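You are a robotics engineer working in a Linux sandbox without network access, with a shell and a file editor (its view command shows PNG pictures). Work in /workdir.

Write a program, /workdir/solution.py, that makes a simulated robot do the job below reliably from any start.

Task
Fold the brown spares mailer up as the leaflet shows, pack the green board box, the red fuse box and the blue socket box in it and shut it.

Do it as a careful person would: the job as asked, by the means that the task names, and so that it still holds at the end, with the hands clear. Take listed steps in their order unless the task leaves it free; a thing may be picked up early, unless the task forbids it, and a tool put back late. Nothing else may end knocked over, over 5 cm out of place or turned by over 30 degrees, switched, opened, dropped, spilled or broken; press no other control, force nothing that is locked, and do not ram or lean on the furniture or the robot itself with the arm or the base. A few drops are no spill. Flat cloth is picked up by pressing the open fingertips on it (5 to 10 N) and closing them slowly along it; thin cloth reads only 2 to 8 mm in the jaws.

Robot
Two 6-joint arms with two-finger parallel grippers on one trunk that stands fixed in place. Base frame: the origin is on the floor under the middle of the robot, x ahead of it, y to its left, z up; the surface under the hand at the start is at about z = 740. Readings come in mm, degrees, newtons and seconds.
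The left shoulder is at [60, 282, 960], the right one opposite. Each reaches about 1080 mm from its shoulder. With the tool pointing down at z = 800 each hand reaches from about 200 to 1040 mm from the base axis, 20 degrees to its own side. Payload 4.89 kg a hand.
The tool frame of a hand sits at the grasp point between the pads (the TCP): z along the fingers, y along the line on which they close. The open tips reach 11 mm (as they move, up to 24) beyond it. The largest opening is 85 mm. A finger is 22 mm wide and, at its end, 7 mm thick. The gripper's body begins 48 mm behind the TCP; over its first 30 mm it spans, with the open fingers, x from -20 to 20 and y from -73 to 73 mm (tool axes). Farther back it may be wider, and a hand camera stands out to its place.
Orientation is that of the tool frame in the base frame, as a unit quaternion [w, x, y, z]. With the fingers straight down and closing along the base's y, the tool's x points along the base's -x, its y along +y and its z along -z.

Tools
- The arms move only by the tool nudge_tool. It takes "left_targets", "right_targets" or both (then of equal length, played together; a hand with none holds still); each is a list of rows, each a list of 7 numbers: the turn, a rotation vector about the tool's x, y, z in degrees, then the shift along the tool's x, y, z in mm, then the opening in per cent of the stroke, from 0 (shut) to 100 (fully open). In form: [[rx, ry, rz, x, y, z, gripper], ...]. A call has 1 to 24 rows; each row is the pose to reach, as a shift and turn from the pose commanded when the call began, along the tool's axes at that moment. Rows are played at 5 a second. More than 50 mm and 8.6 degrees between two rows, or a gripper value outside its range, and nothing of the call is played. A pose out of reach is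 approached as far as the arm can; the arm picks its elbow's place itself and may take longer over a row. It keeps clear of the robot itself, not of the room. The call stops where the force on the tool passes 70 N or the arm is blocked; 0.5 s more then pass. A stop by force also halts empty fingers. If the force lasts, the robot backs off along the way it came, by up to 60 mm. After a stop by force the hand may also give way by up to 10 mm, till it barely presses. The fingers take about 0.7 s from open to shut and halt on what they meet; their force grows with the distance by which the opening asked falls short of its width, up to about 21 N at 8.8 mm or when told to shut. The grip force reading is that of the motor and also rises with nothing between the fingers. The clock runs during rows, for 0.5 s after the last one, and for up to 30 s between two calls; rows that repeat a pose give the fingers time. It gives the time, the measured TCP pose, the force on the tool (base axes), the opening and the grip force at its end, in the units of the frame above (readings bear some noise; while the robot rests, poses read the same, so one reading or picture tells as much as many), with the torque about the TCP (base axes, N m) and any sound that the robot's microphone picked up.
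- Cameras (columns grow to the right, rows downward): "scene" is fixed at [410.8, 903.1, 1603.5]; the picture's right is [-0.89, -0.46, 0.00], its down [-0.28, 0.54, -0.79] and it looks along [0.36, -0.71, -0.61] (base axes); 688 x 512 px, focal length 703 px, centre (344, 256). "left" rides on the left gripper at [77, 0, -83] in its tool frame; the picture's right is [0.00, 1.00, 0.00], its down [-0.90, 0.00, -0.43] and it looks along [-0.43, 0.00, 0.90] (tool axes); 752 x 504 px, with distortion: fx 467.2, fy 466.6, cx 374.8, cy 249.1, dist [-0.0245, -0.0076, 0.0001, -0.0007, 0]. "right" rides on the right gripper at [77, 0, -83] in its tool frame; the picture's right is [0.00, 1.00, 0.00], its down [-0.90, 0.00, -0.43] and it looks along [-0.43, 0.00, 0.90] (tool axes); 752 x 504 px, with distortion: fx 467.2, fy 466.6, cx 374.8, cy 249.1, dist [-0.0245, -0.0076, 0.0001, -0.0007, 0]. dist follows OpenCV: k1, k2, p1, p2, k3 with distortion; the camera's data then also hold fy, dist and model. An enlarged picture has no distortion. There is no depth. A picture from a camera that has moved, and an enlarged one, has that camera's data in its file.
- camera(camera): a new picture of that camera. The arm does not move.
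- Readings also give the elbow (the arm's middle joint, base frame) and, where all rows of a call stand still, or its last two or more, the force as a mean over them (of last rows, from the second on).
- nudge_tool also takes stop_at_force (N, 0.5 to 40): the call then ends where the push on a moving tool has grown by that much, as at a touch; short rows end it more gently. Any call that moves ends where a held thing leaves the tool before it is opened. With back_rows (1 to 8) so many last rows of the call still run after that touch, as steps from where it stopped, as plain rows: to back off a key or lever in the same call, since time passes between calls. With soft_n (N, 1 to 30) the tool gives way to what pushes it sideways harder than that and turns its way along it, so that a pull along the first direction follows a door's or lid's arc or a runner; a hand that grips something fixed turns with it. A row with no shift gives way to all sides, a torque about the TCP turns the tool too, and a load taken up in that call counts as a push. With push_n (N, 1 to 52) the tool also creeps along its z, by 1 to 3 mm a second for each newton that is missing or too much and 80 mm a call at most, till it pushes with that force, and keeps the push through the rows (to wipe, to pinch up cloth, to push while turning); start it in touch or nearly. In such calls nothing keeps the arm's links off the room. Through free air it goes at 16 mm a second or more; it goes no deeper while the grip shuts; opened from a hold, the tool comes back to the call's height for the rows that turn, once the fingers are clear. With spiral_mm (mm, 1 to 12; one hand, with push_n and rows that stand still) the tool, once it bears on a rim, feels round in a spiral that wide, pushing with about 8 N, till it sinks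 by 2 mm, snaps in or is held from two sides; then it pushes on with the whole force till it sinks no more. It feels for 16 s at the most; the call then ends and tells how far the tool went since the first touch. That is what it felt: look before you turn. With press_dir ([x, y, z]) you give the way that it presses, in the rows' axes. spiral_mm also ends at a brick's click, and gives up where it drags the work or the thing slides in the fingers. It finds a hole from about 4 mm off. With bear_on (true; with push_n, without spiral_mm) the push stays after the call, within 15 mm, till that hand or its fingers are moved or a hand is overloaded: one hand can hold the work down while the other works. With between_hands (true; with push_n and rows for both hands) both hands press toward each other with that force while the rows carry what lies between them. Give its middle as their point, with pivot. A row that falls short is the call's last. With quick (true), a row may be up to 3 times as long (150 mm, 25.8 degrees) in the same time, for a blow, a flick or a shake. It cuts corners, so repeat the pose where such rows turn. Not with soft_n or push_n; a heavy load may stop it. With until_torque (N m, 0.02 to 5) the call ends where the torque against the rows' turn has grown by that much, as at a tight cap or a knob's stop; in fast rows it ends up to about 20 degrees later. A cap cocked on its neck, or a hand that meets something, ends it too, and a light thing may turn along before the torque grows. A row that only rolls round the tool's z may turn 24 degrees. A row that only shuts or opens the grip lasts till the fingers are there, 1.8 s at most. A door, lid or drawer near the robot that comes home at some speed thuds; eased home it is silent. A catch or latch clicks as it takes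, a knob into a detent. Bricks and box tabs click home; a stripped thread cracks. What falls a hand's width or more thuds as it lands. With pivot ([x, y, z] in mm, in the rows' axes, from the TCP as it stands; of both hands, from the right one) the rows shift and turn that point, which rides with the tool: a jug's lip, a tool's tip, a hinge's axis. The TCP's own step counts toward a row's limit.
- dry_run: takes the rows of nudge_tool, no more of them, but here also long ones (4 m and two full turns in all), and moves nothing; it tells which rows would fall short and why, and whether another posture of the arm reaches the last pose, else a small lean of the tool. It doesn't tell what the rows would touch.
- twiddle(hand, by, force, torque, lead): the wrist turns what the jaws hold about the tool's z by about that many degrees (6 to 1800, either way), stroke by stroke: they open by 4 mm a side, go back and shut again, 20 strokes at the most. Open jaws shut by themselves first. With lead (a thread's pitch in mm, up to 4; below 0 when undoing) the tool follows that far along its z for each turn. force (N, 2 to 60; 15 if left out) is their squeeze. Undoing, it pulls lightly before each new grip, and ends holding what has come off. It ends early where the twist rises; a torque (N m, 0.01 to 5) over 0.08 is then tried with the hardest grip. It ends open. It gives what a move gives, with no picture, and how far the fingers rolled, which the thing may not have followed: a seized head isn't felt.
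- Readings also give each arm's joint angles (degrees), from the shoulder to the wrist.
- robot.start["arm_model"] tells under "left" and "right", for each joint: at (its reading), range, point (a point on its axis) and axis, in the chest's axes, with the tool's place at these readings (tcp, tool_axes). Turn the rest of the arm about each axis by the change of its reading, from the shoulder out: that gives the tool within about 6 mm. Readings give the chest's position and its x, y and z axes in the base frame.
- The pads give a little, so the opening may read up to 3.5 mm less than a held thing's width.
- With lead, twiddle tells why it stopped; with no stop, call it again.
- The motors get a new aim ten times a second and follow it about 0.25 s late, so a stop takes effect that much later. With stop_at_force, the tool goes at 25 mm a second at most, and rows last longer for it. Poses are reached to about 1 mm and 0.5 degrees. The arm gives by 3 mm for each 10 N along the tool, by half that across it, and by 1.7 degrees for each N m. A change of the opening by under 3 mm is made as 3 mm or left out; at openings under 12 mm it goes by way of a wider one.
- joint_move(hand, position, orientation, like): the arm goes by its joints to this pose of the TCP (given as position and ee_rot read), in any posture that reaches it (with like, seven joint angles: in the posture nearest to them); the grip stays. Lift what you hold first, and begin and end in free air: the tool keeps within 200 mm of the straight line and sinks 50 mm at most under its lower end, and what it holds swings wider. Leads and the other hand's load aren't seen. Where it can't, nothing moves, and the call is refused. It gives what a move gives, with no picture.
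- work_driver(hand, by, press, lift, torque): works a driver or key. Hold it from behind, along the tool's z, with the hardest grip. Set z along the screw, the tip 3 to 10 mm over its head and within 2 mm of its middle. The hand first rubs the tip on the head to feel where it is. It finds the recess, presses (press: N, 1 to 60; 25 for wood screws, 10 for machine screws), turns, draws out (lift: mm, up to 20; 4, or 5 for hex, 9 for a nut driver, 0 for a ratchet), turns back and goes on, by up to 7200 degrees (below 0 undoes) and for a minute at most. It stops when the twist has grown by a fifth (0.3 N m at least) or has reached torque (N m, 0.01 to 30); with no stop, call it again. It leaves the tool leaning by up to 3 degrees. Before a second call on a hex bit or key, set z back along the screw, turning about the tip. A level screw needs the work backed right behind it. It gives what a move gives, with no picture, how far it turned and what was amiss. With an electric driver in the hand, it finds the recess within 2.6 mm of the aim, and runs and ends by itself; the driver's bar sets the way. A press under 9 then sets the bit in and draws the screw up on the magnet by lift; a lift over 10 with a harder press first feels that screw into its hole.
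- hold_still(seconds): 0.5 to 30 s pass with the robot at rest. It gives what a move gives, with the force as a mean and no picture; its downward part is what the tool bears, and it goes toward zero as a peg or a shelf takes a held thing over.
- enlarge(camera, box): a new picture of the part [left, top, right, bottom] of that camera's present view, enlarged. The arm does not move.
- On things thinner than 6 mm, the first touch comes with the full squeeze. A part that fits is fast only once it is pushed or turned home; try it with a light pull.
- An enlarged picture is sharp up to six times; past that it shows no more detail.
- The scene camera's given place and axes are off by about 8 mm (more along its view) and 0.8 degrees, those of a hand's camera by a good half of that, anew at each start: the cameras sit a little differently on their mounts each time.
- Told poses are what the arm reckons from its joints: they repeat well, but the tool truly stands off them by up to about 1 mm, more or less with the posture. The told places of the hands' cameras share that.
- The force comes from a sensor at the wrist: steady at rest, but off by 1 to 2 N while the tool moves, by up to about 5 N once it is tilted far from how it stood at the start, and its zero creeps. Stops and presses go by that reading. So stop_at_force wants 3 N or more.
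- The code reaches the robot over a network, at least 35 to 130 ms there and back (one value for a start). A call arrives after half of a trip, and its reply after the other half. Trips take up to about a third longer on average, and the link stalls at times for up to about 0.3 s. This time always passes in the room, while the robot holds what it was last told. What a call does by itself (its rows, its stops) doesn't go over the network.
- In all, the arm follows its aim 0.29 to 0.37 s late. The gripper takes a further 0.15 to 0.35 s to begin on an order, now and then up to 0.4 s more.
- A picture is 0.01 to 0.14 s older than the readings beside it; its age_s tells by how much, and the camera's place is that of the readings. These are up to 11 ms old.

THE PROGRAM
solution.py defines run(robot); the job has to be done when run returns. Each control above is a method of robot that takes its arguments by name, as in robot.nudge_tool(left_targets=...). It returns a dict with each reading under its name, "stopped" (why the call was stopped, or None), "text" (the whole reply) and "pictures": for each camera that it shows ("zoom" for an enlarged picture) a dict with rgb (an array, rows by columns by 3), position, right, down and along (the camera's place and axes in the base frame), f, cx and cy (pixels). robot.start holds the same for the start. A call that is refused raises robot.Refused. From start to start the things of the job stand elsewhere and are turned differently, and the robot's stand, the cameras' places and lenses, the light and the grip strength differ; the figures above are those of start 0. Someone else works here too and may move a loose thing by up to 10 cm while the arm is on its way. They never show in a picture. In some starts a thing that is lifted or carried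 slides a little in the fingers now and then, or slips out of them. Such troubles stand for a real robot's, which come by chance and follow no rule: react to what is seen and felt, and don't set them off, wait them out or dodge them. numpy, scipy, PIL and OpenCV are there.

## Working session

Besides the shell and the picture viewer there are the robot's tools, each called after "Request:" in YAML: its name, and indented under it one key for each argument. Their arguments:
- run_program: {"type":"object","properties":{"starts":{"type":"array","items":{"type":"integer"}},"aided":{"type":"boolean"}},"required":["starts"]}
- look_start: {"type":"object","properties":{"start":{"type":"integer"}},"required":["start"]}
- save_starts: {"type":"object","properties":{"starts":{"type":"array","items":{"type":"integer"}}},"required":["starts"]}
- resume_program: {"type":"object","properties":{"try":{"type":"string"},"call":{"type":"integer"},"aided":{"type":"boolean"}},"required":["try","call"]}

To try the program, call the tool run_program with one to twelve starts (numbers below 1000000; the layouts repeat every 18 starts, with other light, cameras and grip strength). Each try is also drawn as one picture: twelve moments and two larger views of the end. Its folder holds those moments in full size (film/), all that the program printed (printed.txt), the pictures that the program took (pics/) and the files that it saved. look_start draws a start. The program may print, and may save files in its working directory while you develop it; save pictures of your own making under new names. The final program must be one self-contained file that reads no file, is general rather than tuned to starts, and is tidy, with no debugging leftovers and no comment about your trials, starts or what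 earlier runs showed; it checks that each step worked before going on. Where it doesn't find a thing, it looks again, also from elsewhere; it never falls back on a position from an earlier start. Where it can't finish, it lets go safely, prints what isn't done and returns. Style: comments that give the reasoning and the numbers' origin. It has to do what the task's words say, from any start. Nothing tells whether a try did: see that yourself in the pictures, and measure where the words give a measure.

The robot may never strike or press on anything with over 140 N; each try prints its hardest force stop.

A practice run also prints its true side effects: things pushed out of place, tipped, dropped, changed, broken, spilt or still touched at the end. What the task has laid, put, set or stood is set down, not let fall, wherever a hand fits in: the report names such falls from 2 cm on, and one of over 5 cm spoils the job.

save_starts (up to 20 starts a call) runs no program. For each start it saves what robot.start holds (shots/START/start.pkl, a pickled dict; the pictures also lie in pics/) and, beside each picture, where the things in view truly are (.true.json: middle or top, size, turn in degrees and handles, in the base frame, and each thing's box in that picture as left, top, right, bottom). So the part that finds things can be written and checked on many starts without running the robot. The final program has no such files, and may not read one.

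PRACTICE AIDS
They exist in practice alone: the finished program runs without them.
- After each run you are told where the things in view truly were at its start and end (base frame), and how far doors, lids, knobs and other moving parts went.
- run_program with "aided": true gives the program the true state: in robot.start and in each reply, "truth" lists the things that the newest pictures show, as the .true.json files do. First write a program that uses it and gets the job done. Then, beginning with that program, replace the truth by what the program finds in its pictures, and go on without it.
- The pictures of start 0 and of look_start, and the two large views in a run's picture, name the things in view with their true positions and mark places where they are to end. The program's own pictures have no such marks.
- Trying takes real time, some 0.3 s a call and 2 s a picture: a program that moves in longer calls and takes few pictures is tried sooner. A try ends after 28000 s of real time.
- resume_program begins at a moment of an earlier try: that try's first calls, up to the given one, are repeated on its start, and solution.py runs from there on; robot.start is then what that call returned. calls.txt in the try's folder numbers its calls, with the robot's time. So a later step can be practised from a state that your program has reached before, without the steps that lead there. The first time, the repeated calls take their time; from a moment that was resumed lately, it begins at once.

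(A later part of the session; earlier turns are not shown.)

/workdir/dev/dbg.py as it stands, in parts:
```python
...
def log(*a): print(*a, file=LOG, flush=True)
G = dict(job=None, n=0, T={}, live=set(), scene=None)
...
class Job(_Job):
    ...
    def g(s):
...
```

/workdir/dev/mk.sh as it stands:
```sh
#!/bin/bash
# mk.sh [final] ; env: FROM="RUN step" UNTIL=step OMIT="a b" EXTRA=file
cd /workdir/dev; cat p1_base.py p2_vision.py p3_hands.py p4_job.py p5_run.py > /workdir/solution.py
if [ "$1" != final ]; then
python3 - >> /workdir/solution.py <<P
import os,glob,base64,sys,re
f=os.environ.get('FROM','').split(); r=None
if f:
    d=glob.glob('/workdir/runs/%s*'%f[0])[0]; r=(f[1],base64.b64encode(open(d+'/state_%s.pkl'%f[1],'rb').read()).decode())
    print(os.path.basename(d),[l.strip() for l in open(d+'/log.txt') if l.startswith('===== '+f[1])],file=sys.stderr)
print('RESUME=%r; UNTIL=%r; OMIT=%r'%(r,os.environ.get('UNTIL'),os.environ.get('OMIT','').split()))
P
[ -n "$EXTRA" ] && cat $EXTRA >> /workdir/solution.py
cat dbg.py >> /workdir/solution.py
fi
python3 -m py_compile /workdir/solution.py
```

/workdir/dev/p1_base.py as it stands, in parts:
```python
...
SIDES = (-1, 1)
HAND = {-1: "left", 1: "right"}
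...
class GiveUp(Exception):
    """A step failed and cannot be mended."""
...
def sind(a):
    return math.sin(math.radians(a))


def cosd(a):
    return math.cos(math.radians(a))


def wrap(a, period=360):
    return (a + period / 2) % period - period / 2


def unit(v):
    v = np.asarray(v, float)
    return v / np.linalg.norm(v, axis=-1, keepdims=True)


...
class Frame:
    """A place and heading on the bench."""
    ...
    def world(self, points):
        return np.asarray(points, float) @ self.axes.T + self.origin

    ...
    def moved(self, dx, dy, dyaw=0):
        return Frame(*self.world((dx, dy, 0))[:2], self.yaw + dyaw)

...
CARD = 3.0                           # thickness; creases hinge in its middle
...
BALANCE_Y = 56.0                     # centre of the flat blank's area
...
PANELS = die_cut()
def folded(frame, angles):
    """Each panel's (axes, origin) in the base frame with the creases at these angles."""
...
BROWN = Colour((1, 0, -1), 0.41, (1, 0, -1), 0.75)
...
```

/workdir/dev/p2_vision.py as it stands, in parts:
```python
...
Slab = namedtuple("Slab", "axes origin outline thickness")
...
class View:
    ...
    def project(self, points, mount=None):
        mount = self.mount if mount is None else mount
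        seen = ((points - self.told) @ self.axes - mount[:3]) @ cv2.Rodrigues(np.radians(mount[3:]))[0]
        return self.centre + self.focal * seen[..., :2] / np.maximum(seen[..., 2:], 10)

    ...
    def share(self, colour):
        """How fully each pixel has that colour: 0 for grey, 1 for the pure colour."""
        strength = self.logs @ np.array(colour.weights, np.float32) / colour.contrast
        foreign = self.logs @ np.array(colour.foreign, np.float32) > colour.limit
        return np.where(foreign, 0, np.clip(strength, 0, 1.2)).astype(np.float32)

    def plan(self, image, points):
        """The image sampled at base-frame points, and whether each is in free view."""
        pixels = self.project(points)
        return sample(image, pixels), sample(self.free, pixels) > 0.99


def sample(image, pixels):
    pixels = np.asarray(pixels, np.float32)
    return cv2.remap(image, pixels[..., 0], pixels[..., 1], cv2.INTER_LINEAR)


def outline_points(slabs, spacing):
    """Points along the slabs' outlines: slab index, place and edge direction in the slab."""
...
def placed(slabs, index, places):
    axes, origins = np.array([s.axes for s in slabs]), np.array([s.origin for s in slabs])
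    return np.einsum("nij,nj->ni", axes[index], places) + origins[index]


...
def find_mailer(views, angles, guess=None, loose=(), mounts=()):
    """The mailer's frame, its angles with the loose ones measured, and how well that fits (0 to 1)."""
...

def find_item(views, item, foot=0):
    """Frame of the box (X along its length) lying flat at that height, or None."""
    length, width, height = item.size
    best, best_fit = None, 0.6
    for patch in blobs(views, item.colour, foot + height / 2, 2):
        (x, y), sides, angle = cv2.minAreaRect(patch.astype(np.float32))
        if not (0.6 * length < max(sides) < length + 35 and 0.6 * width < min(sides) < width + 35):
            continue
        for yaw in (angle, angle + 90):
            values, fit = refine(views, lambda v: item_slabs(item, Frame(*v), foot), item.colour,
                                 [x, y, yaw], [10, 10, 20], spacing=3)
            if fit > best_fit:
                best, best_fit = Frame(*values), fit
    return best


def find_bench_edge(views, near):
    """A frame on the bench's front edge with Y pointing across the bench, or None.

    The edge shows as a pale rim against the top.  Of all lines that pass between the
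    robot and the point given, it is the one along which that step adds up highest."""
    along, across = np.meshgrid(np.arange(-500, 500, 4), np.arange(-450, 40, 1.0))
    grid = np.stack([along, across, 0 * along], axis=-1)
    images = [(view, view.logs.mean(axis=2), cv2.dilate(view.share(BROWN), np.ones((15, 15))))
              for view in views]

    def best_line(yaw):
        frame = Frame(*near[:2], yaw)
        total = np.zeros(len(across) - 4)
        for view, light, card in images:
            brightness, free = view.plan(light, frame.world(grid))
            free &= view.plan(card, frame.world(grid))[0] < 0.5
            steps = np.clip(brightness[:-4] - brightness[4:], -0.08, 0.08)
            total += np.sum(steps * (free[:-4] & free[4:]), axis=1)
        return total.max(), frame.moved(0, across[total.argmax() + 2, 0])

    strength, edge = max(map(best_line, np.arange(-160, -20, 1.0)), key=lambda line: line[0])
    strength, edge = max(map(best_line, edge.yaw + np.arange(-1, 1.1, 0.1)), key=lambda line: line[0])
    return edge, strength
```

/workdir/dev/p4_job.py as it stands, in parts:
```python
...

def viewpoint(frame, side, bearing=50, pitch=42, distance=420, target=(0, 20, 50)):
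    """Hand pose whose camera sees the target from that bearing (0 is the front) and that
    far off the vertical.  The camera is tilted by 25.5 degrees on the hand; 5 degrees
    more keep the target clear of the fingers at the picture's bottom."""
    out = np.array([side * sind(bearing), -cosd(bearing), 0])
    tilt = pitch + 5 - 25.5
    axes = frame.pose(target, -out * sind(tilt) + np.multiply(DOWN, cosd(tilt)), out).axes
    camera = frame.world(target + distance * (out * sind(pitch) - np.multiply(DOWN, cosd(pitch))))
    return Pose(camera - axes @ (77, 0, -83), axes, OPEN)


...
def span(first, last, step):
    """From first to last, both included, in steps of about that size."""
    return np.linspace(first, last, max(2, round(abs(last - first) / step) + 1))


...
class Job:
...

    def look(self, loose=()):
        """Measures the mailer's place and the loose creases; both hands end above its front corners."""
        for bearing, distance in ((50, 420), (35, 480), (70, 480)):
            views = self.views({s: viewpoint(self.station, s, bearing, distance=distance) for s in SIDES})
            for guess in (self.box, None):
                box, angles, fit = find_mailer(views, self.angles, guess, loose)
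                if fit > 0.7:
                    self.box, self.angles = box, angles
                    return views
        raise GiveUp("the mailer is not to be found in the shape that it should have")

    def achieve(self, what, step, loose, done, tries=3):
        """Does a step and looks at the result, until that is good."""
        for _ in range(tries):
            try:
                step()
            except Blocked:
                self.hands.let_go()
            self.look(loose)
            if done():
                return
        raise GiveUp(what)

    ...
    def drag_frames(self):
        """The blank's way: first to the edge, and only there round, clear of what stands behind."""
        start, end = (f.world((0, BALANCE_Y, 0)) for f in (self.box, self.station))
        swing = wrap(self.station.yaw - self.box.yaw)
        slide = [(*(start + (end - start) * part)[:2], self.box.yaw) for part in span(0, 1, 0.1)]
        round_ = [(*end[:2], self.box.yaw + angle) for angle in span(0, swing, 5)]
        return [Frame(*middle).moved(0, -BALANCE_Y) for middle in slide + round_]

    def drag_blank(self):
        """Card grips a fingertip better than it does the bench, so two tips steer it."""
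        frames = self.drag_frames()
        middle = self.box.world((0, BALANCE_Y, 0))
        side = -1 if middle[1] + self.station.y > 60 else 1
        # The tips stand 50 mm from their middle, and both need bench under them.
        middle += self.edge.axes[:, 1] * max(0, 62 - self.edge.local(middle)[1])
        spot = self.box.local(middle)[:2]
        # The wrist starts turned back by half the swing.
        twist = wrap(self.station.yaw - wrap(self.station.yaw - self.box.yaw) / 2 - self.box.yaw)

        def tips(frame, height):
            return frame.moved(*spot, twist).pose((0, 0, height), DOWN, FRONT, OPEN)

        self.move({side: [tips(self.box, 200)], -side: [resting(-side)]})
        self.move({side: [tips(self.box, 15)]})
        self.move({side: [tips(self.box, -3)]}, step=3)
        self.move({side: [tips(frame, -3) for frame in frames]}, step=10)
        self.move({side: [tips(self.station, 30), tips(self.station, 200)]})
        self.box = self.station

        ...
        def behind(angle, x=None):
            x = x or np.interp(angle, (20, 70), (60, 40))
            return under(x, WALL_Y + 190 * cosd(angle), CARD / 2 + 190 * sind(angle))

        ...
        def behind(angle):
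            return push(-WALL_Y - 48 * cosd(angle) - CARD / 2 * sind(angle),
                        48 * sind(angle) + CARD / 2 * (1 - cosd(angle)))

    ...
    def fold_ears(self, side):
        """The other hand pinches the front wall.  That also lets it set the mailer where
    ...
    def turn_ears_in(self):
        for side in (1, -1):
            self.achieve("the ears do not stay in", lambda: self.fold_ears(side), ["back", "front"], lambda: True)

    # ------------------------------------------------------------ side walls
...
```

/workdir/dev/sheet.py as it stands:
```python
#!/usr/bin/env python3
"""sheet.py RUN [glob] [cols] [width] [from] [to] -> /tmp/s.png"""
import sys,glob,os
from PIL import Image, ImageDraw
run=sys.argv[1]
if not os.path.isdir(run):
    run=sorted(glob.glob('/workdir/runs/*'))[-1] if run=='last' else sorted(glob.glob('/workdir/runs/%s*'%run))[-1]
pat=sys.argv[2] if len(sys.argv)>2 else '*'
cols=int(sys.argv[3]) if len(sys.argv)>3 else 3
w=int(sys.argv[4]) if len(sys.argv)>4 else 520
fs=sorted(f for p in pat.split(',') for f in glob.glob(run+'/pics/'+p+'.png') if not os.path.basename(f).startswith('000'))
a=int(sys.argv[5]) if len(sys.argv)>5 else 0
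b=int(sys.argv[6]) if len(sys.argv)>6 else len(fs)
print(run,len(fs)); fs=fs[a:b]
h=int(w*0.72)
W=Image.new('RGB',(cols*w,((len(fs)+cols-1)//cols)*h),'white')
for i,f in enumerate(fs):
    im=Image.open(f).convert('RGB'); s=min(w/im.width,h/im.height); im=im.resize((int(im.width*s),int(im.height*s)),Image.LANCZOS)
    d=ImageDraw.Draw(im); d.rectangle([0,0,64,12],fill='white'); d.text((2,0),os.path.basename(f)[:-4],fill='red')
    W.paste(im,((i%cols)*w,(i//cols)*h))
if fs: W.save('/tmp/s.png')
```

```bash
cd /workdir; head -40 runs/030_start0/log.txt | cut -c1-220; tail -12 runs/030_start0/log.txt | cut -c1-220; head -12 runs/030_start0/calls.txt | cut -c1-150; ls runs/030_start0/pics | head -20
```

```text
===== survey after call 0
  1 survey_views:631 |l -200 600 330 F0 0 0 w85|r 200 600 330 F0 0 0 w85 | 
SEE fit 0.98 at 735 28 -97.4 err [ 0.2 -2.4] 0.4  mounts [ 3.  -0.2  1.9  0.5 -0.   0.2] [-3.4  0.5 -1.5  0.1  0.2 -0.1] |  t1.1
  4 survey:646 |l -196 760 302 F0 -1 0 w85|r 154 760 303 F1 1 0 w85 | 
  7 survey:646 |l -121 616 303 F0 0 0 w85|r 80 617 303 F1 1 0 w85 | 
SEE fit 0.98 at 734 27 -97.1 err [-0.5 -0.7] 0.1  mounts [ 1.1 -3.2  0.8  0.4  0.1 -0.1] [-2.9  1.2 -2.9  0.3  0.3 -0.4] |  t0.3
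EDGE 583.2 19.8 -89.80 (np.float64(55.59453630447388),)
ITEM green board box 937 246 158 ('err [-0.1  2.   8. ] -0', 'tilt', 0, True)
ITEM red fuse box 763 -259 119 ('err [1.2 0.1 8. ] 1', 'tilt', 0, True)
ITEM blue socket box 901 -199 164 ('err [3.2 0.1 8. ] 1', 'tilt', 0, True)
===== place_blank after call 9
 10 drag_blank:707 |l -343 -258 290 F0 0 0 w85|r 0 56 200 F0 0 0 w85 | M -1 -1 1 y0.1 t0|
 11 drag_blank:708 |r 0 57 15 F0 0 0 w85 | M -1 -1 1 y0.1 t0|
 12 drag_blank:709 |r 0 57 2 F1 -3 10 w86 | M -1 -1 2 y0.1 t0|
 13 drag_blank:710 |r 36 -74 2 F0 0 8 w86 | M 32 -124 1 y2.1 t0|
 14 drag_blank:711 |r 37 -75 201 F0 0 0 w85 | M 32 -124 1 y2.1 t0|
 15 look:663 |l -134 -93 303 F0 0 1 w85|r 133 -92 303 F1 1 0 w85 | M -11 9 1 y-5.2 t0|
SEE fit 0.98 at 607 12 -94.6 err [ 0.7 -0.3] -0.4  |  t0.1
 18 drag_blank:707 |l -381 -118 290 F1 0 0 w85|r 0 56 200 F0 0 0 w85 | M 1 -0 1 y-0.4 t0|
 19 drag_blank:708 |r 0 56 16 F0 0 0 w85 | M 1 -0 1 y-0.4 t0|
 20 drag_blank:709 |r 0 56 2 F2 -3 10 w86 | M 1 -0 2 y-0.4 t0|
 21 drag_blank:710 |r 6 49 2 F-1 1 9 w86 | M 5 -7 2 y-0.4 t0|
 22 drag_blank:711 |r 7 48 201 F0 -1 0 w85 | M 5 -7 2 y-0.4 t0|
 23 look:663 |l -134 -93 302 F0 0 0 w85|r 134 -92 303 F1 1 0 w85 | M -7 2 2 y-5.2 t0|
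SEE fit 0.98 at 599 7 -94.5 err [-0.2  0.5] -0.5  |  t0.1
 26 drag_blank:707 |l -386 -111 290 F0 0 0 w85|r 0 56 201 F0 0 0 w85 | M -0 1 2 y-0.5 t0|
 27 drag_blank:708 |r 0 56 15 F0 0 0 w85 | M -0 1 2 y-0.5 t0|
 28 drag_blank:709 |r 0 56 2 F1 -2 11 w86 | M -0 1 2 y-0.5 t0|
 29 drag_blank:710 |r 2 56 2 F-2 1 10 w86 | M -0 -0 2 y-0.5 t0|
 30 drag_blank:711 |r 2 55 200 F0 -1 0 w85 | M -0 -0 2 y-0.5 t0|
 31 look:663 |l -134 -93 302 F0 0 -1 w85|r 134 -92 303 F1 2 0 w85 | M -7 1 2 y-5.2 t0|
SEE fit 0.97 at 599 7 -94.4 err [-0.3 -0.1] -0.6  |  t0.1
 34 drag_blank:707 |l -386 -109 290 F1 0 0 w85|r 0 56 201 F-1 0 0 w85 | M -0 -0 2 y-0.6 t0|
 35 drag_blank:708 |r 0 57 15 F0 0 0 w85 | M -0 -0 2 y-0.6 t0|
 36 drag_blank:709 |r 0 56 2 F1 -2 11 w86 | M -0 -0 2 y-0.6 t0|
 37 drag_blank:710 |r 1 57 2 F-1 0 10 w86 | M -0 -0 2 y-0.6 t0|
 38 drag_blank:711 |r 2 55 200 F0 0 0 w85 | M 1 -0 1 y-0.6 t0|
 39 look:663 |l -134 -92 303 F0 0 1 w85|r 134 -93 303 F0 1 0 w85 | M -6 1 1 y-5.2 t0|
SEE fit 0.98 at 599 6 -94.4 err [0.1 0.1] -0.6  |  t0.1
 42 drag_blank:707 |l -387 -110 290 F0 0 0 w85|r 0 56 200 F0 0 0 w85 | M 0 0 1 y-0.6 t0|
 54 drag_blank:711 |r 2 57 201 F0 0 0 w85 | M 0 -0 1 y0.2 t0|
 55 look:663 |l -134 -93 303 F0 0 0 w85|r 133 -92 303 F0 1 0 w85 | M -6 -0 1 y-4.2 t0|
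SEE fit 0.97 at 598 6 -94.1 err [-0.1  0.2] 0.1  |  t0.1
 58 drag_blank:707 |l -389 -106 290 F0 1 0 w85|r 0 56 200 F-1 0 0 w85 | M -0 0 1 y0.1 t0|
 59 drag_blank:708 |r 0 56 15 F0 0 0 w85 | M -0 0 1 y0.1 t0|
 60 drag_blank:709 |r -1 56 2 F1 -3 11 w86 | M -0 0 2 y0.1 t0|
 61 drag_blank:710 |r 1 58 2 F-2 1 10 w86 | M 1 0 1 y0.1 t0|
 62 drag_blank:711 |r 1 57 200 F0 0 1 w85 | M 1 0 2 y0.1 t0|
 63 look:663 |l -134 -93 302 F0 0 0 w85|r 133 -92 303 F1 1 0 w85 | M -5 -0 2 y-4.2 t0|
SEE fit 0.97 at 599 5 -93.9 err [ 0.5 -0.6] -0.1  |  t0.1
FAILED place_blank GiveUp("the blank does not slide to the bench's edge")
END 67
1 1.5 s nudge_tool
2 1.6 s camera
3 1.7 s camera
4 6.2 s nudge_tool
5 6.2 s camera
6 6.3 s camera
7 8.6 s nudge_tool
8 8.6 s camera
9 8.7 s camera
10 28.3 s nudge_tool
11 30.9 s nudge_tool
12 32.8 s nudge_tool
000_left.json
000_left.png
000_right.json
000_right.png
000_scene.json
000_scene.png
002_left.json
002_left.png
003_right.json
003_right.png
006_left.json
006_left.png
007_right.json
007_right.png
009_left.json
009_left.png
010_right.json
010_right.png
019_left.json
019_left.png
```

```bash
cd /workdir; python3 - <<'E'
s=open('dev/p4_job.py').read()
old=s[s.index('        """The blank\'s way: first to the edge'):s.index("    def drag_blank(self):")]
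new='''        """The blank's way: first to the edge, and only there round, clear of what stands behind.
        On the spot the tips would slip on it; it turns easily while it slides, in small circles."""
        start, end = (f.world((0, BALANCE_Y, 0)) for f in (self.box, self.station))
        swing = wrap(self.station.yaw - self.box.yaw)
        laps = math.ceil(abs(swing) / 25)
        way = [(*(start + (end - start) * part)[:2], self.box.yaw) for part in span(0, 1, 0.1)]
        for phase in span(0, 360 * laps, 30):
            middle = self.station.world((15 * sind(phase), BALANCE_Y + 15 - 15 * cosd(phase), 0))
            way.append((*middle[:2], self.box.yaw + swing * phase / (360 * laps)))
        return [Frame(*middle).moved(0, -BALANCE_Y) for middle in way]

'''
s=s.replace(old,new)
open('dev/p4_job.py','w').write(s)
s=open('dev/p2_vision.py').read()
old=s[s.index("    def best_line(yaw):"):]
new='''    def best_line(yaw, gap):
        frame = Frame(*near[:2], yaw)
        points = frame.world(grid)
        total = np.zeros(len(across) - gap)
        for view, light in images:
            brightness, free = view.plan(light, points)
            steps = np.clip(brightness[:-gap] - brightness[gap:], -0.08, 0.08)
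            total += np.nansum(steps * (free[:-gap] & free[gap:]), axis=1)
        return total.max(), frame.moved(0, across[total.argmax() + gap // 2, 0])

    strength, edge = max((best_line(yaw, 6) for yaw in range(-160, -20, 1)), key=lambda line: line[0])
    strength, edge = max((best_line(yaw, 4) for yaw in edge.yaw + np.arange(-1, 1.1, 0.1)), key=lambda line: line[0])
    return edge, strength
'''
s=s.replace(old,new)
s=s.replace("np.arange(-500, 500, 4), np.arange(-450, 40, 1.0)","np.arange(-450, 450, 10), np.arange(-400, 20, 1.0)")
s=s.replace('''    images = [(view, view.logs.mean(axis=2), cv2.dilate(view.share(BROWN), np.ones((15, 15))))
              for view in views]
''','''    images = [(view, np.where(cv2.dilate(view.share(BROWN), np.ones((15, 15))) < 0.5, view.logs.mean(axis=2), np.nan))
              for view in views]
''')
open('dev/p2_vision.py','w').write(s)
E
cat > dev/g.sh <<'E'
#!/bin/bash
# g.sh N regex [width] : matching log lines of the N newest runs
cd /workdir; for R in $(ls -d runs/* | sort -V | tail -$1); do echo "== $R"; grep -E "$2" $R/log.txt | sed -E 's/ w0\b//g; s/ t0\|/|/; s/  +/ /g' | cut -c1-${3:-200}; done
E
chmod +x dev/g.sh; dev/mk.sh
```

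```text
(no output)
```

Request:
run_program:
  starts: [0]
  aided: true

```text
start 0: the program ran to its end; ended at 277 s after 110 calls; force stops 0; side effects: none; picture: runs/031_start0/film.png
truly, at the start (base frame, mm): brown spares mailer middle [733.0, 28.0, 741.0], turned -97.0 degrees; green board box middle [936.0, 244.0, 748.0], turned 158.0 degrees; brown spares mailer inside top [737.0, 27.0, 743.0], turned -97.0 degrees; red fuse box middle [762.0, -258.0, 748.0], turned -60.0 degrees; blue socket box middle [898.0, -198.0, 748.0], turned -15.0 degrees; brown spares mailer right inner wall middle [709.0, -162.0, 741.0], turned to 0.0 degrees (shut 90.0, open 0.0); brown spares mailer left inner wall middle [758.0, 217.0, 741.0], turned to 0.0 degrees (shut 90.0, open 0.0); brown spares mailer left front ear middle [665.0, 151.0, 741.0], turned to -0.0 degrees (shut 90.0, open 0.0); brown spares mailer right wall top middle [713.0, -129.0, 741.0], turned to 0.0 degrees (shut 90.0, open 0.0); brown spares mailer right front ear middle [637.0, -75.0, 741.0], turned to -0.0 degrees (shut 90.0, open 0.0); brown spares mailer left wall top middle [753.0, 184.0, 741.0], turned to 0.0 degrees (shut 90.0, open 0.0); brown spares mailer right outer wall middle [718.0, -96.0, 741.0], turned to -0.0 degrees (shut 90.0, open 0.0); brown spares mailer left outer wall middle [749.0, 151.0, 741.0], turned to -0.0 degrees (shut 90.0, open 0.0); brown spares mailer right back ear middle [801.0, -96.0, 741.0], turned to 0.0 degrees (shut 90.0, open 0.0); brown spares mailer left back ear middle [830.0, 130.0, 741.0], turned to 0.0 degrees (shut 90.0, open 0.0); brown spares mailer front wall middle [650.0, 38.0, 741.0], turned to 0.0 degrees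 (shut 90.0, open 0.0)
truly, at the end (base frame, mm): brown spares mailer middle [618.0, -61.0, 741.0], turned -92.0 degrees; green board box middle [936.0, 244.0, 748.0], turned 158.0 degrees; brown spares mailer inside top [622.0, -61.0, 743.0], turned -92.0 degrees; red fuse box middle [762.0, -258.0, 748.0], turned -60.0 degrees; blue socket box middle [898.0, -198.0, 748.0], turned -15.0 degrees; brown spares mailer front wall middle [555.0, -58.0, 770.0], turned to 72.6 degrees (shut 90.0, open 0.0); brown spares mailer left inner wall middle [624.0, 98.0, 801.0], turned to 7.9 degrees (shut 90.0, open 0.0); brown spares mailer left front ear middle [581.0, 32.0, 776.0], turned to 87.6 degrees (shut 90.0, open 0.0); brown spares mailer left wall top middle [623.0, 90.0, 769.0], turned to 47.2 degrees (shut 90.0, open 0.0); brown spares mailer lid middle [713.0, -64.0, 847.0], turned to -0.3 degrees (shut 90.0, open 0.0); brown spares mailer left lid wing middle [717.0, 40.0, 848.0], turned to 0.0 degrees (shut 90.0, open 0.0); brown spares mailer left back ear middle [664.0, 32.0, 777.0], turned to 80.3 degrees (shut 90.0, open 0.0); brown spares mailer right front ear middle [551.0, -172.0, 769.0], turned to -0.0 degrees (shut 90.0, open 0.0); brown spares mailer left outer wall middle [622.0, 61.0, 753.0], turned to 22.8 degrees (shut 90.0, open 0.0); brown spares mailer back wall middle [683.0, -63.0, 770.0], turned to 69.1 degrees (shut 90.0, open 0.0); brown spares mailer tuck flap middle [741.0, -65.0, 921.0], turned to 1.3 degrees (shut 90.0, open 0.0)
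truly, parts that move: brown spares mailer right inner wall turns from 90 (shut) to 0 (open) degrees: 0 at the start, 0 to 1 on the way, 0.9 at the end; brown spares mailer left inner wall turns from 90 (shut) to 0 (open) degrees: 0 at the start, 0 to 21 on the way, 7.9 at the end; brown spares mailer left front ear turns from 90 (shut) to 0 (open) degrees: -0 at the start, -0 to 151.2 on the way, 87.6 at the end; brown spares mailer right wall top turns from 90 (shut) to 0 (open) degrees: 0 at the start, -0.6 to 0.4 on the way, 0.4 at the end; brown spares mailer right front ear turns from 90 (shut) to 0 (open) degrees: -0 at the start, -0 to -0 on the way, -0 at the end; brown spares mailer left wall top turns from 90 (shut) to 0 (open) degrees: 0 at the start, 0 to 95 on the way, 47.2 at the end; brown spares mailer right outer wall turns from 90 (shut) to 0 (open) degrees: -0 at the start, -0 to 2.4 on the way, 0.2 at the end; brown spares mailer left outer wall turns from 90 (shut) to 0 (open) degrees: -0 at the start, -0 to 71.1 on the way, 22.8 at the end
Stopped: the left wall's tabs do not click into their slots.  Not done: locking the side walls, turning the wings in, shutting the lid
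```

```bash
cd /workdir; dev/g.sh 1 '.' 190 | tail -n +8
```

```text
EDGE 583.4 20.4 -89.90 (np.float64(21.1587153673172),)
ITEM green board box 937 246 158 ('err [0.3 2.4 8. ] -0', 'tilt', 0, True)
ITEM red fuse box 763 -259 120 ('err [1.4 0. 8. ] 0', 'tilt', 0, True)
ITEM blue socket box 901 -199 -12 ('err [-3.2 0.1 8. ] -3', 'tilt', 0, True)
===== place_blank after call 9
 10 drag_blank:711 |l -342 -259 289 F0 0 0 w85|r 0 56 199 F0 0 0 w85 | M -0 -1 1 y0.2|
 11 drag_blank:712 |r 0 56 15 F0 0 0 w85 | M -0 -1 1 y0.2|
 12 drag_blank:713 |r 0 56 2 F1 -3 10 w86 | M -0 -1 2 y0.2|
 13 drag_blank:714 |r 47 -67 2 F-3 -4 10 w86 | M 41 -118 1 y3.2|
 14 drag_blank:714 |r 35 -74 2 F-4 0 9 w86 | M 36 -124 1 y7.2|
 15 drag_blank:715 |r 37 -75 201 F0 0 0 w85 | M 37 -124 2 y7.2|
 16 look:663 |l -134 -93 303 F-1 0 0 w85|r 134 -93 303 F1 1 0 w85 | M -6 8 2 y-0.1|
SEE fit 0.98 at 607 7 -89.7 err [ 0.7 -0.6] -0.3 | t0.1
 19 drag_blank:711 |l -394 -85 290 F0 1 0 w85|r 0 56 200 F-1 0 0 w85 | M 1 -1 2 y-0.3|
 20 drag_blank:712 |r 0 56 15 F0 0 0 w85 | M 1 -1 2 y-0.3|
 21 drag_blank:713 |r -1 56 2 F1 -3 11 w86 | M 1 -1 2 y-0.3|
 22 drag_blank:714 |r 4 49 2 F1 -4 23 w86 | M 5 -9 1 y-0.3|
 23 drag_blank:715 |r 6 48 200 F0 0 0 w85 | M 6 -9 2 y-0.3|
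 24 look:663 |l -133 -92 303 F0 0 0 w85|r 134 -92 303 F1 1 0 w85 | M -1 -0 2 y-0.1|
SEE fit 0.98 at 598 1 -90.2 err [-0.1 -0.2] 0.2 | t0.1
===== raise_walls after call 26
 27 fold_back:747 |l -111 249 14 F-1 -1 2|r 25 -100 15 F2 3 0 | M -0 -0 2 y0.2|
 28 fold_back:749 |r 25 -100 -13 F2 3 0 | M -0 -2 6 y0.2 t15|
 29 fold_back:750 |l -60 249 13 F-1 -2 2 | M -0 -2 6 y0.2 t15|
 30 fold_back:751 |r 25 -100 25 F2 3 -1 | M -0 -1 4 y0.2 t9|
 31 fold_back:753 |r 10 5 30 F2 2 0 | M -0 -1 4 y-0.8 t9|
 32 fold_back:754 |r 10 6 6 F1 -1 28 | M -0 -0 1 y-0.8|bw=8 lid=6
 33 fold_back:755 |l -41 118 180 F-4 -1 3|r 10 6 6 F2 -1 29 | M 1 1 1 y-0.8|bw=68 lid=11 tf=3
 34 fold_back:756 |l -58 226 82 F-1 -1 2|r 10 6 6 F3 0 28 | M 1 1 1 y-0.8|bw=32
 35 fold_back:757 |r 10 5 25 F2 3 -1 | M 1 -0 2 y-0.8|bw=32
 36 fold_back:761 |r 150 5 25 F2 3 -1 | M 1 -0 1 y-1.8|bw=32
 37 fold_back:762 |r 150 5 6 F0 -6 40 | M 1 -0 2 y-1.8|bw=32
 38 fold_back:763 |l -40 -92 123 F-1 -2 4|r 150 5 6 F0 -6 40 | M 1 -0 2 y-1.8|lid=11
 39 fold_back:763 |l -41 -101 111 F-1 0 3|r 150 5 6 F0 -6 40 | M 1 -0 2 y-1.8|lid=14 rbe=-4
 40 fold_back:764 |l -41 -102 111 F-1 -1 4|r 150 5 6 F0 -5 39 | M 1 -0 2 y-1.8|lid=14 rbe=-6
 41 fold_back:765 |l -43 134 173 F-1 -2 2|r 150 5 6 F0 -6 40 | M 1 -0 2 y-1.8|bw=80
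 42 fold_back:766 |l -220 -39 239 F-1 -2 2|r 200 -40 160 F2 3 -1 | M 2 -0 1 y-1.8|
 43 look:663 |l -133 -93 302 F0 0 0 w85|r 135 -91 304 F1 1 0 w85 | M 2 -0 1 y-1.8|
SEE fit 0.95 at 599 -1 -91.5 err [ 0.5 -0.8] -0.5 back=81 | t0.1
 46 fold_front:782 |l -15 -147 -20 F-1 1 0|r 20 5 40 F2 2 0 | M 0 -1 1 y-0.5|bw=80
 47 fold_front:784 |r 20 5 6 F3 -5 35 | M -1 -1 1 y-0.5|bw=80
 48 fold_front:785 |l -15 -28 31 F-3 -7 6|r 20 5 6 F3 -2 33 | M 0 0 1 y-0.5|bw=80 fw=133
 49 fold_front:786 |l -15 -27 31 F-2 -5 6|r 20 6 6 F3 -1 33 | M 0 0 1 y-0.5|bw=80 fw=134
 50 fold_front:787 |l -15 -128 72 F-1 2 0|r 20 6 6 F3 -1 34 | M 0 0 1 y-0.5|bw=80 fw=79
 51 fold_front:788 |l -100 -138 132 F-1 2 0|r 129 -30 180 F2 3 0 | M 0 0 1 y-0.5|fw=79
 52 look:663 |l -132 -96 302 F0 -1 0 w85|r 135 -89 303 F0 1 0 w85 | M 0 0 1 y-0.5|fw=79
SEE fit 0.98 at 600 -1 -91.9 err [ 0.1 -0.5] -0.1 back=81 front=142 | fw=79 t0.2
===== turn_ears_in after call 54
 55 fold_ears:831 |l -25 -34 25 F0 -1 2 w50 | M 0 -3 4 y0.9 t8|bw=76 fw=72
 56 fold_ears:832 |l -25 -53 25 F0 -1 1 | M 1 -2 2 y-0.1 t2|bw=74 fw=71
 57 fold_ear:815 |r 125 85 25 F3 4 0 | M 1 -3 2 y-0.1 t2|bw=74 fw=71
 58 fold_ear:816 |r 59 28 28 F3 4 -1 | M -58 -28 1 y-14.1|bw=75 fw=71
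 59 fold_ear:817 |l -25 -54 25 F0 -1 1|r 59 28 28 F3 4 -1 | M -58 -28 1 y-14.1|bw=75 fw=71
 60 fold_ear:818 |r 165 19 62 F3 4 0 | M -58 -28 1 y-14.1|bw=75 fw=71
 61 fold_ear:815 |r 124 -81 30 F2 3 0 | M -58 -28 1 y-14.1|bw=75 fw=71
 62 fold_ear:816 |r 59 -25 24 F3 3 0 | M -58 -28 1 y-14.1|bw=75 fw=71
 63 fold_ear:817 |l -25 -54 25 F-1 -1 1|r 59 -25 24 F3 3 0 | M -58 -28 1 y-14.1|bw=75 fw=71
 64 fold_ear:818 |r 165 -15 56 F2 3 0 | M -57 -27 1 y-13.1|bw=75 fw=71
 65 fold_ears:836 |l -25 -54 25 F0 -1 1 | M -58 -19 1 y-15.1|bw=75 fw=71
 66 fold_ears:837 |l -76 -34 111 F-1 -1 1 w50|r 164 -15 135 F3 3 0 | M -59 -13 1 y-15.1|bw=74 fw=71
 67 look:663 |l -135 -87 303 F0 0 0 w85|r 132 -87 304 F1 1 0 w85 | M -59 -13 1 y-15.1|fw=71
SEE fit 0.86 at 580 58 -105.2 err [0.3 0.1] 0.2 back=74 front=71 | fw=71 t0.2
 70 fold_ears:831 |r 24 -62 25 F1 2 0 w50 | M 0 0 1 y0.2|bw=74 fw=71
 71 fold_ears:832 |r 25 -54 25 F1 2 0 w3 | M 3 1 2 y0.2|bw=73 fw=90
 72 fold_ear:815 |l -125 87 21 F-1 -2 3 | M 2 1 2 y0.2|bw=73 fw=90
 73 fold_ear:816 |l -60 32 31 F-2 -2 3 | M 3 1 2 y-0.8|bw=75 fw=90 lbe=142
 74 fold_ear:817 |l -60 32 30 F-1 -3 3|r 25 -54 25 F1 3 0 w3 | M 3 1 2 y-0.8|bw=68 fw=90 lbe=139
 75 fold_ear:818 |l -165 24 65 F-1 -2 2 | M 2 1 2 y0.2|bw=68 fw=90 lbe=80
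 76 fold_ear:815 |l -125 -80 30 F0 -2 2 | M 2 1 2 y0.2|bw=68 fw=90 lbe=80
 77 fold_ear:816 |l -60 -25 24 F0 -1 2 | M 3 1 2 y0.2|bw=69 fw=90 lbe=80 lfe=151
 78 fold_ear:817 |l -60 -25 24 F0 -1 3|r 25 -54 25 F1 2 1 w3 | M 2 1 2 y0.2|bw=69 fw=90 lbe=80 lfe=151
 79 fold_ear:818 |l -165 -15 55 F0 -2 2 | M 2 1 2 y0.2|bw=69 fw=90 lbe=80 lfe=88
 80 fold_ears:836 |r 25 -54 25 F1 1 1 w3 | M 2 1 2 y-0.1|bw=69 fw=90 lbe=80 lfe=88
 81 fold_ears:837 |l -163 16 135 F0 -2 2|r 75 -62 112 F1 1 0 w50 | M 2 1 1 y-0.1|fw=80 lbe=80 lfe=88
 82 look:663 |l -76 -87 303 F1 0 0 w85|r 192 -87 304 F1 1 0 w85 | M 2 1 1 y-0.1|fw=80 lbe=80 lfe=88
SEE fit 0.90 at 594 56 -89.7 err [ 0.4 -0. ] -0.3 back=68 front=140 | fw=80 lbe=80 lfe=88 t0.2
===== lock_sides after call 84
 85 hold_ears:854 |r 90 -18 67 F1 1 0 w40 | M 0 -0 1 y-0.3|bw=69 fw=80 lfe=88
 86 hold_ears:855 |r 90 11 26 F1 1 0 | M 0 -0 1 y-0.3|bw=69 fw=80 lbe=80 lfe=88
 87 hold_ears:856 |r 90 11 10 F1 1 0 | M 0 -0 1 y-0.3|bw=69 fw=80 lbe=80 lfe=88
 88 roll_side:880 |l -270 -47 60 F-1 -1 2 | M 0 -7 1 y-0.3|bw=69 fw=80
 89 roll_side:881 |l -210 -47 -38 F0 -2 2 | M 0 -7 1 y-0.3|bw=69 fw=80
 90 roll_side:882 |l -101 -7 101 F-1 -1 2 | M 23 12 6 y-8.3 t3|bw=69 fw=79 lbe=81 lfe=88 liw=6 low=71 lwt=7
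 91 roll_side:887 |l -90 -7 70 F-2 1 4 w54 | M 92 13 2 y-5.3|bw=69 fw=76 lbe=80 lfe=88 liw=21 low=41 lwt=35
 92 roll_side:889 |l -89 -7 57 F-1 2 2 w48 | M 92 13 2 y-5.3|bw=69 fw=75 lbe=80 lfe=88 liw=20 low=30 lwt=55
 93 roll_side:889 |l -85 -8 45 F0 0 2 w42 | M 97 14 1 y-5.3|bw=69 fw=74 lbe=80 lfe=88 liw=19 low=19 lwt=68
 94 roll_side:889 |l -80 -7 30 F0 0 1 w36 | M 102 14 1 y-5.3|bw=69 fw=74 lbe=80 lfe=88 liw=19 low=5 lwt=83
 95 roll_side:889 |l -80 -8 17 F0 0 2 w33 | M 102 14 2 y-4.3|bw=69 fw=74 lbe=80 lfe=88 liw=18 lwt=95
 96 roll_side:889 |l -84 -7 16 F0 0 0 w25 | M 102 14 1 y-4.3|bw=69 fw=74 lbe=80 lfe=88 liw=12 low=22 lwt=78
 97 roll_side:889 |l -88 -7 18 F1 1 0 w17 | M 103 15 1 y-4.3|bw=69 fw=74 lbe=80 lfe=88 liw=12 low=23 lwt=71
 98 roll_side:893 |l -90 -7 22 F1 1 0 | M 104 15 1 y-4.3|bw=69 fw=74 lbe=80 lfe=88 liw=11 low=23 lwt=65
 99 roll_side:894 |l -90 -8 11 F0 0 0 | M 105 15 1 y-4.3|bw=69 fw=74 lbe=80 lfe=88 liw=13 low=13 lwt=75
100 roll_side:897 |l -90 -8 18 F1 0 0 w17 | M 108 15 1 y-4.3|bw=69 fw=73 lbe=80 lfe=88 liw=11 low=25 lwt=64
101 roll_side:893 |l -90 -7 22 F1 1 0 | M 109 15 1 y-4.3|bw=69 fw=73 lbe=80 lfe=88 liw=10 low=24 lwt=61
102 roll_side:894 |l -91 -8 11 F0 0 -1 | M 109 15 1 y-4.3|bw=69 fw=73 lbe=80 lfe=88 liw=12 low=14 lwt=71
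103 roll_side:897 |l -90 -8 18 F0 1 0 w17 | M 111 15 1 y-3.3|bw=69 fw=73 lbe=80 lfe=88 liw=10 low=25 lwt=62
104 roll_side:893 |l -90 -7 22 F0 0 0 | M 112 15 1 y-3.3|bw=69 fw=73 lbe=80 lfe=88 liw=10 low=24 lwt=59
105 roll_side:894 |l -90 -8 11 F0 1 0 | M 114 16 1 y-3.3|bw=69 fw=73 lbe=80 lfe=88 liw=12 low=13 lwt=69
106 roll_side:897 |l -90 -7 18 F0 0 -1 w17 | M 115 16 1 y-3.3|bw=69 fw=73 lbe=80 lfe=88 liw=10 low=24 lwt=60
FAILED lock_sides GiveUp("the left wall's tabs do not click into their slots")
109 let_go:572 |l -90 -7 159 F0 0 -1 w33 | M 118 16 1 y-2.3|bw=69 fw=73 lbe=80 lfe=88 liw=8 low=23 lwt=47
110 let_go:572 |r 90 -42 135 F1 1 0 w16 | M 118 16 1 y-2.3|bw=69 fw=73 lbe=80 lfe=88 liw=8 low=23 lwt=47
END 110
```

```bash
cd /workdir; ls runs/031_start0/pics/*.png | tr '\n' ' ' | sed 's#runs/031_start0/pics/##g'; python3 dev/sheet.py runs/031_start0 '*left,*right' 2 752 12 18
```

```text
000_left.png 000_right.png 000_scene.png 002_left.png 003_right.png 006_left.png 007_right.png 009_left.png 010_right.png 021_left.png 022_right.png 031_left.png 032_right.png 057_left.png 058_right.png 070_left.png 071_right.png 089_left.png 090_right.png 108_left.png 109_right.png 136_scene.png 137_zoom.png runs/031_start0 18
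```

View /tmp/s.png

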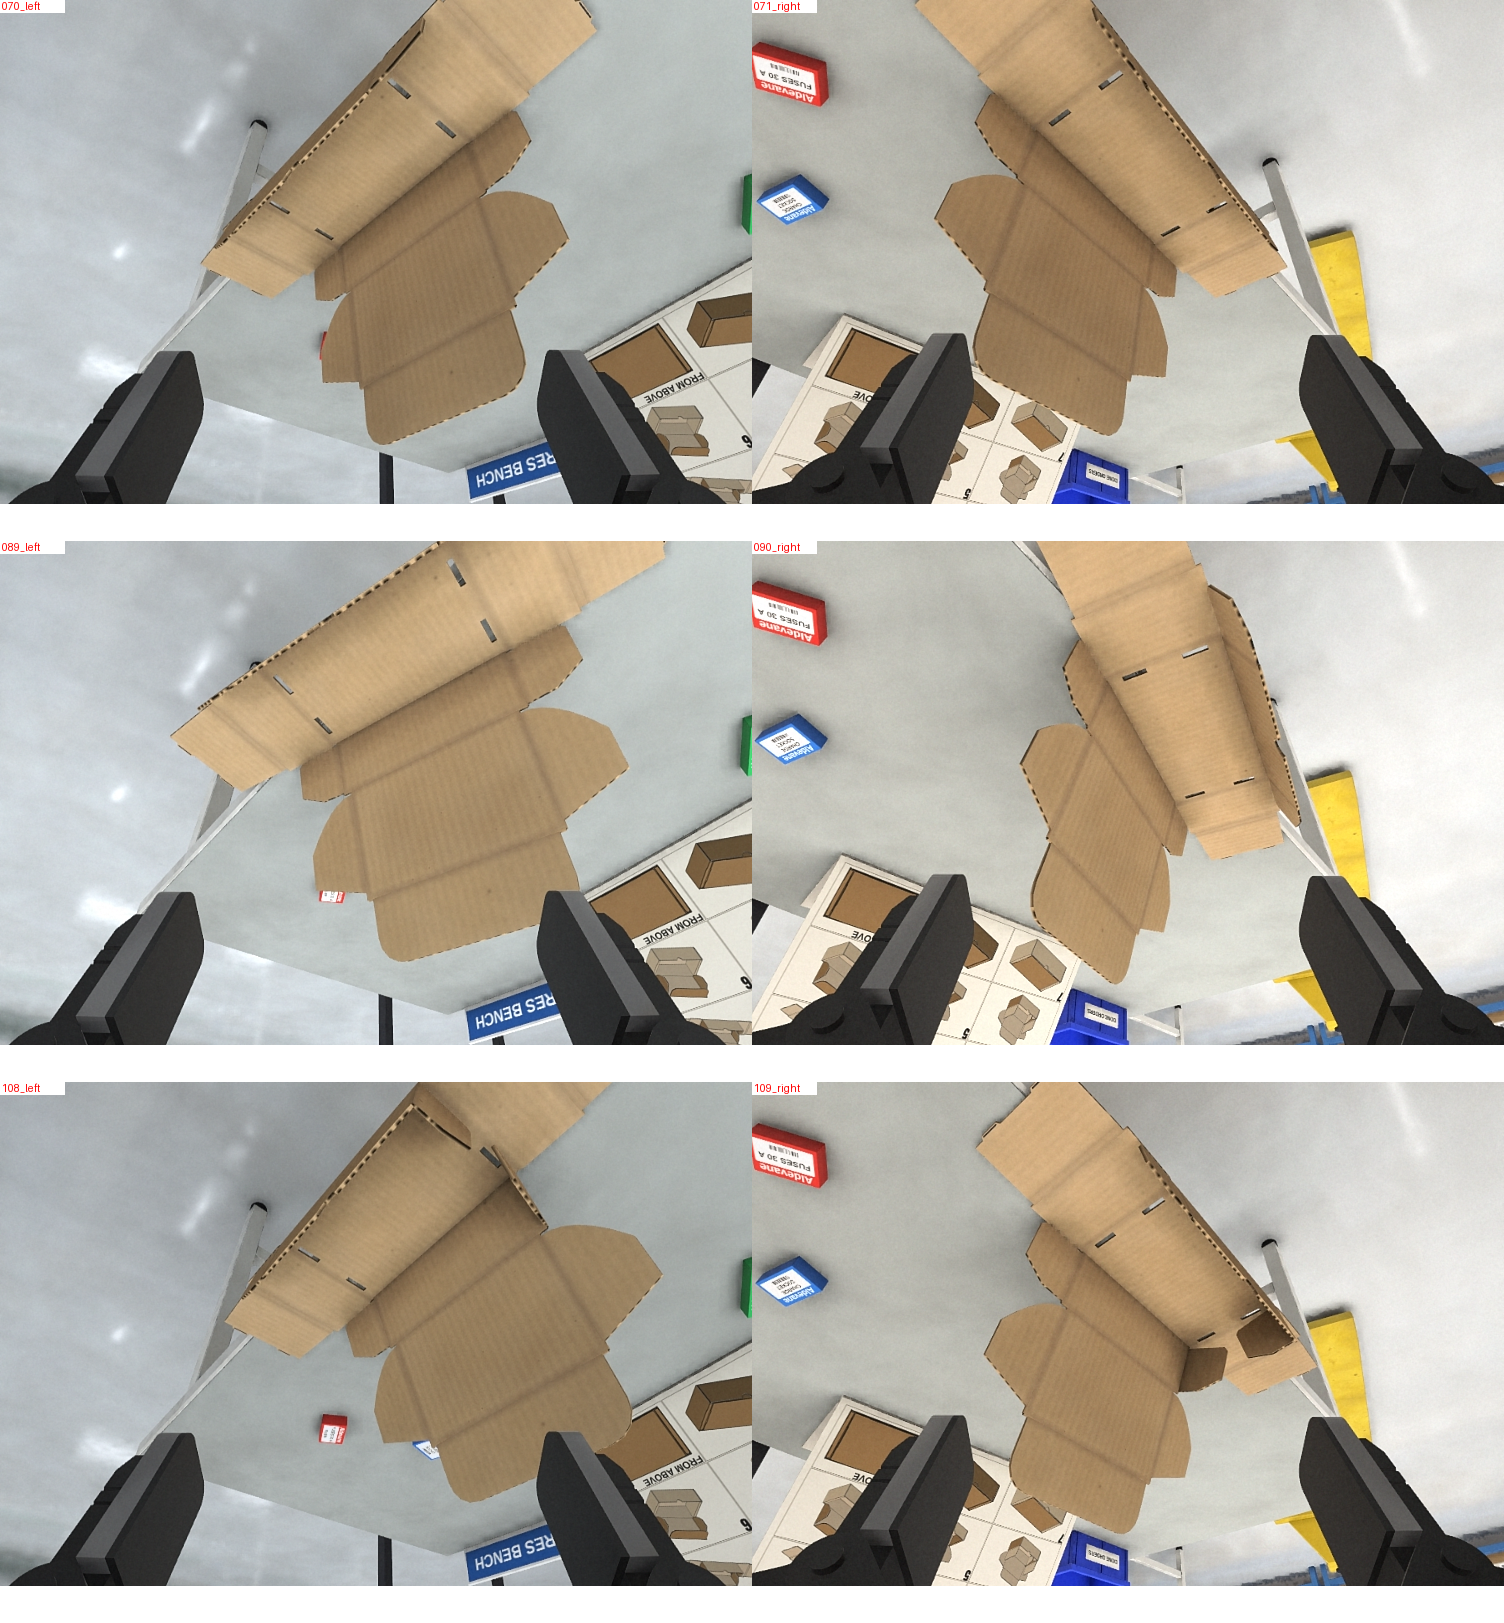

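```bash
cd /workdir; python3 - <<'E'
s=open('dev/p4_job.py').read()
s=s.replace("def viewpoint(frame, side, bearing=50, pitch=42","def viewpoint(frame, side, bearing=90, pitch=42")
old=s[s.index("    def look(self, loose=()):"):s.index("    def achieve(")]
new='''    def look(self, loose=()):
        """Measures the mailer's place and the loose creases.  From the sides, front and
        back wall stand out against the bench; ears and wings mostly against other card."""
        flaps = [name for name in loose if name[0] in ("front ear", "back ear", "wing")]
        walls = [name for name in loose if name not in flaps]
        for bearing, distance in ((90, 420), (65, 480), (40, 480)):
            views = self.views({s: viewpoint(self.station, s, bearing, distance=distance) for s in SIDES})
            for guess in (self.box, None):
                box, angles, fit = find_mailer(views, self.angles, guess, walls)
                if fit > 0.7:
                    angles.update({name: flap_angle(views, box, angles, name) for name in flaps})
                    self.box, self.angles = box, angles
                    return views
        raise GiveUp("the mailer is not to be found in the shape that it should have")

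'''
s=s.replace(old,new)
s=s.replace('''lambda: self.fold_ears(side), ["back", "front"], lambda: True)''','''lambda: self.fold_ears(side),
                         ["back", "front", ("front ear", side), ("back ear", side)], lambda: True)''')
open('dev/p4_job.py','w').write(s)
s=open('dev/p2_vision.py').read()
s=s.replace('''def find_item(views''','''def flap_angle(views, frame, angles, name):
    """The angle at which a flap's outline lies best on edges of light and shade."""
    def edginess(angle):
        slab = [Slab(*folded(frame, {**angles, name: angle})[name], PANELS[name].outline, CARD)]
        index, places, ways = outline_points(slab, 3)
        total = 0
        for view, light in zip(views, lights):
            pixels = view.project(placed(slab, index, places))
            along = unit(view.project(placed(slab, index, places + ways)) - pixels + 1e-9)
            across = along[:, None, ::-1] * (1, -1) * np.arange(-3, 4)[:, None]
            profiles = sample(light, pixels[:, None] + across)
            total += np.minimum(abs(profiles[:, 2:] - profiles[:, :-2]).max(axis=1), 0.25).mean()
        return total

    lights = [view.logs.mean(axis=2) for view in views]
    return max(range(-4, 130, 2), key=edginess)


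def find_item(views''')
open('dev/p2_vision.py','w').write(s)
s=open('dev/dbg.py').read()
s=s.replace("def find_item(views","""_flap = flap_angle
def flap_angle(views, frame, angles, name):
    a = _flap(views, frame, angles, name); n = '%s %s' % (HAND[name[1]], name[0].replace('wing', 'lid wing'))
    log('FLAP', n, a, G['T'].get(n, {}).get('now'), n in G['live']); return a
def find_item(views""")
open('dev/dbg.py','w').write(s)
E
FROM="031 raise_walls" dev/mk.sh
```

```text
031_start0 ['===== raise_walls after call 26']
```

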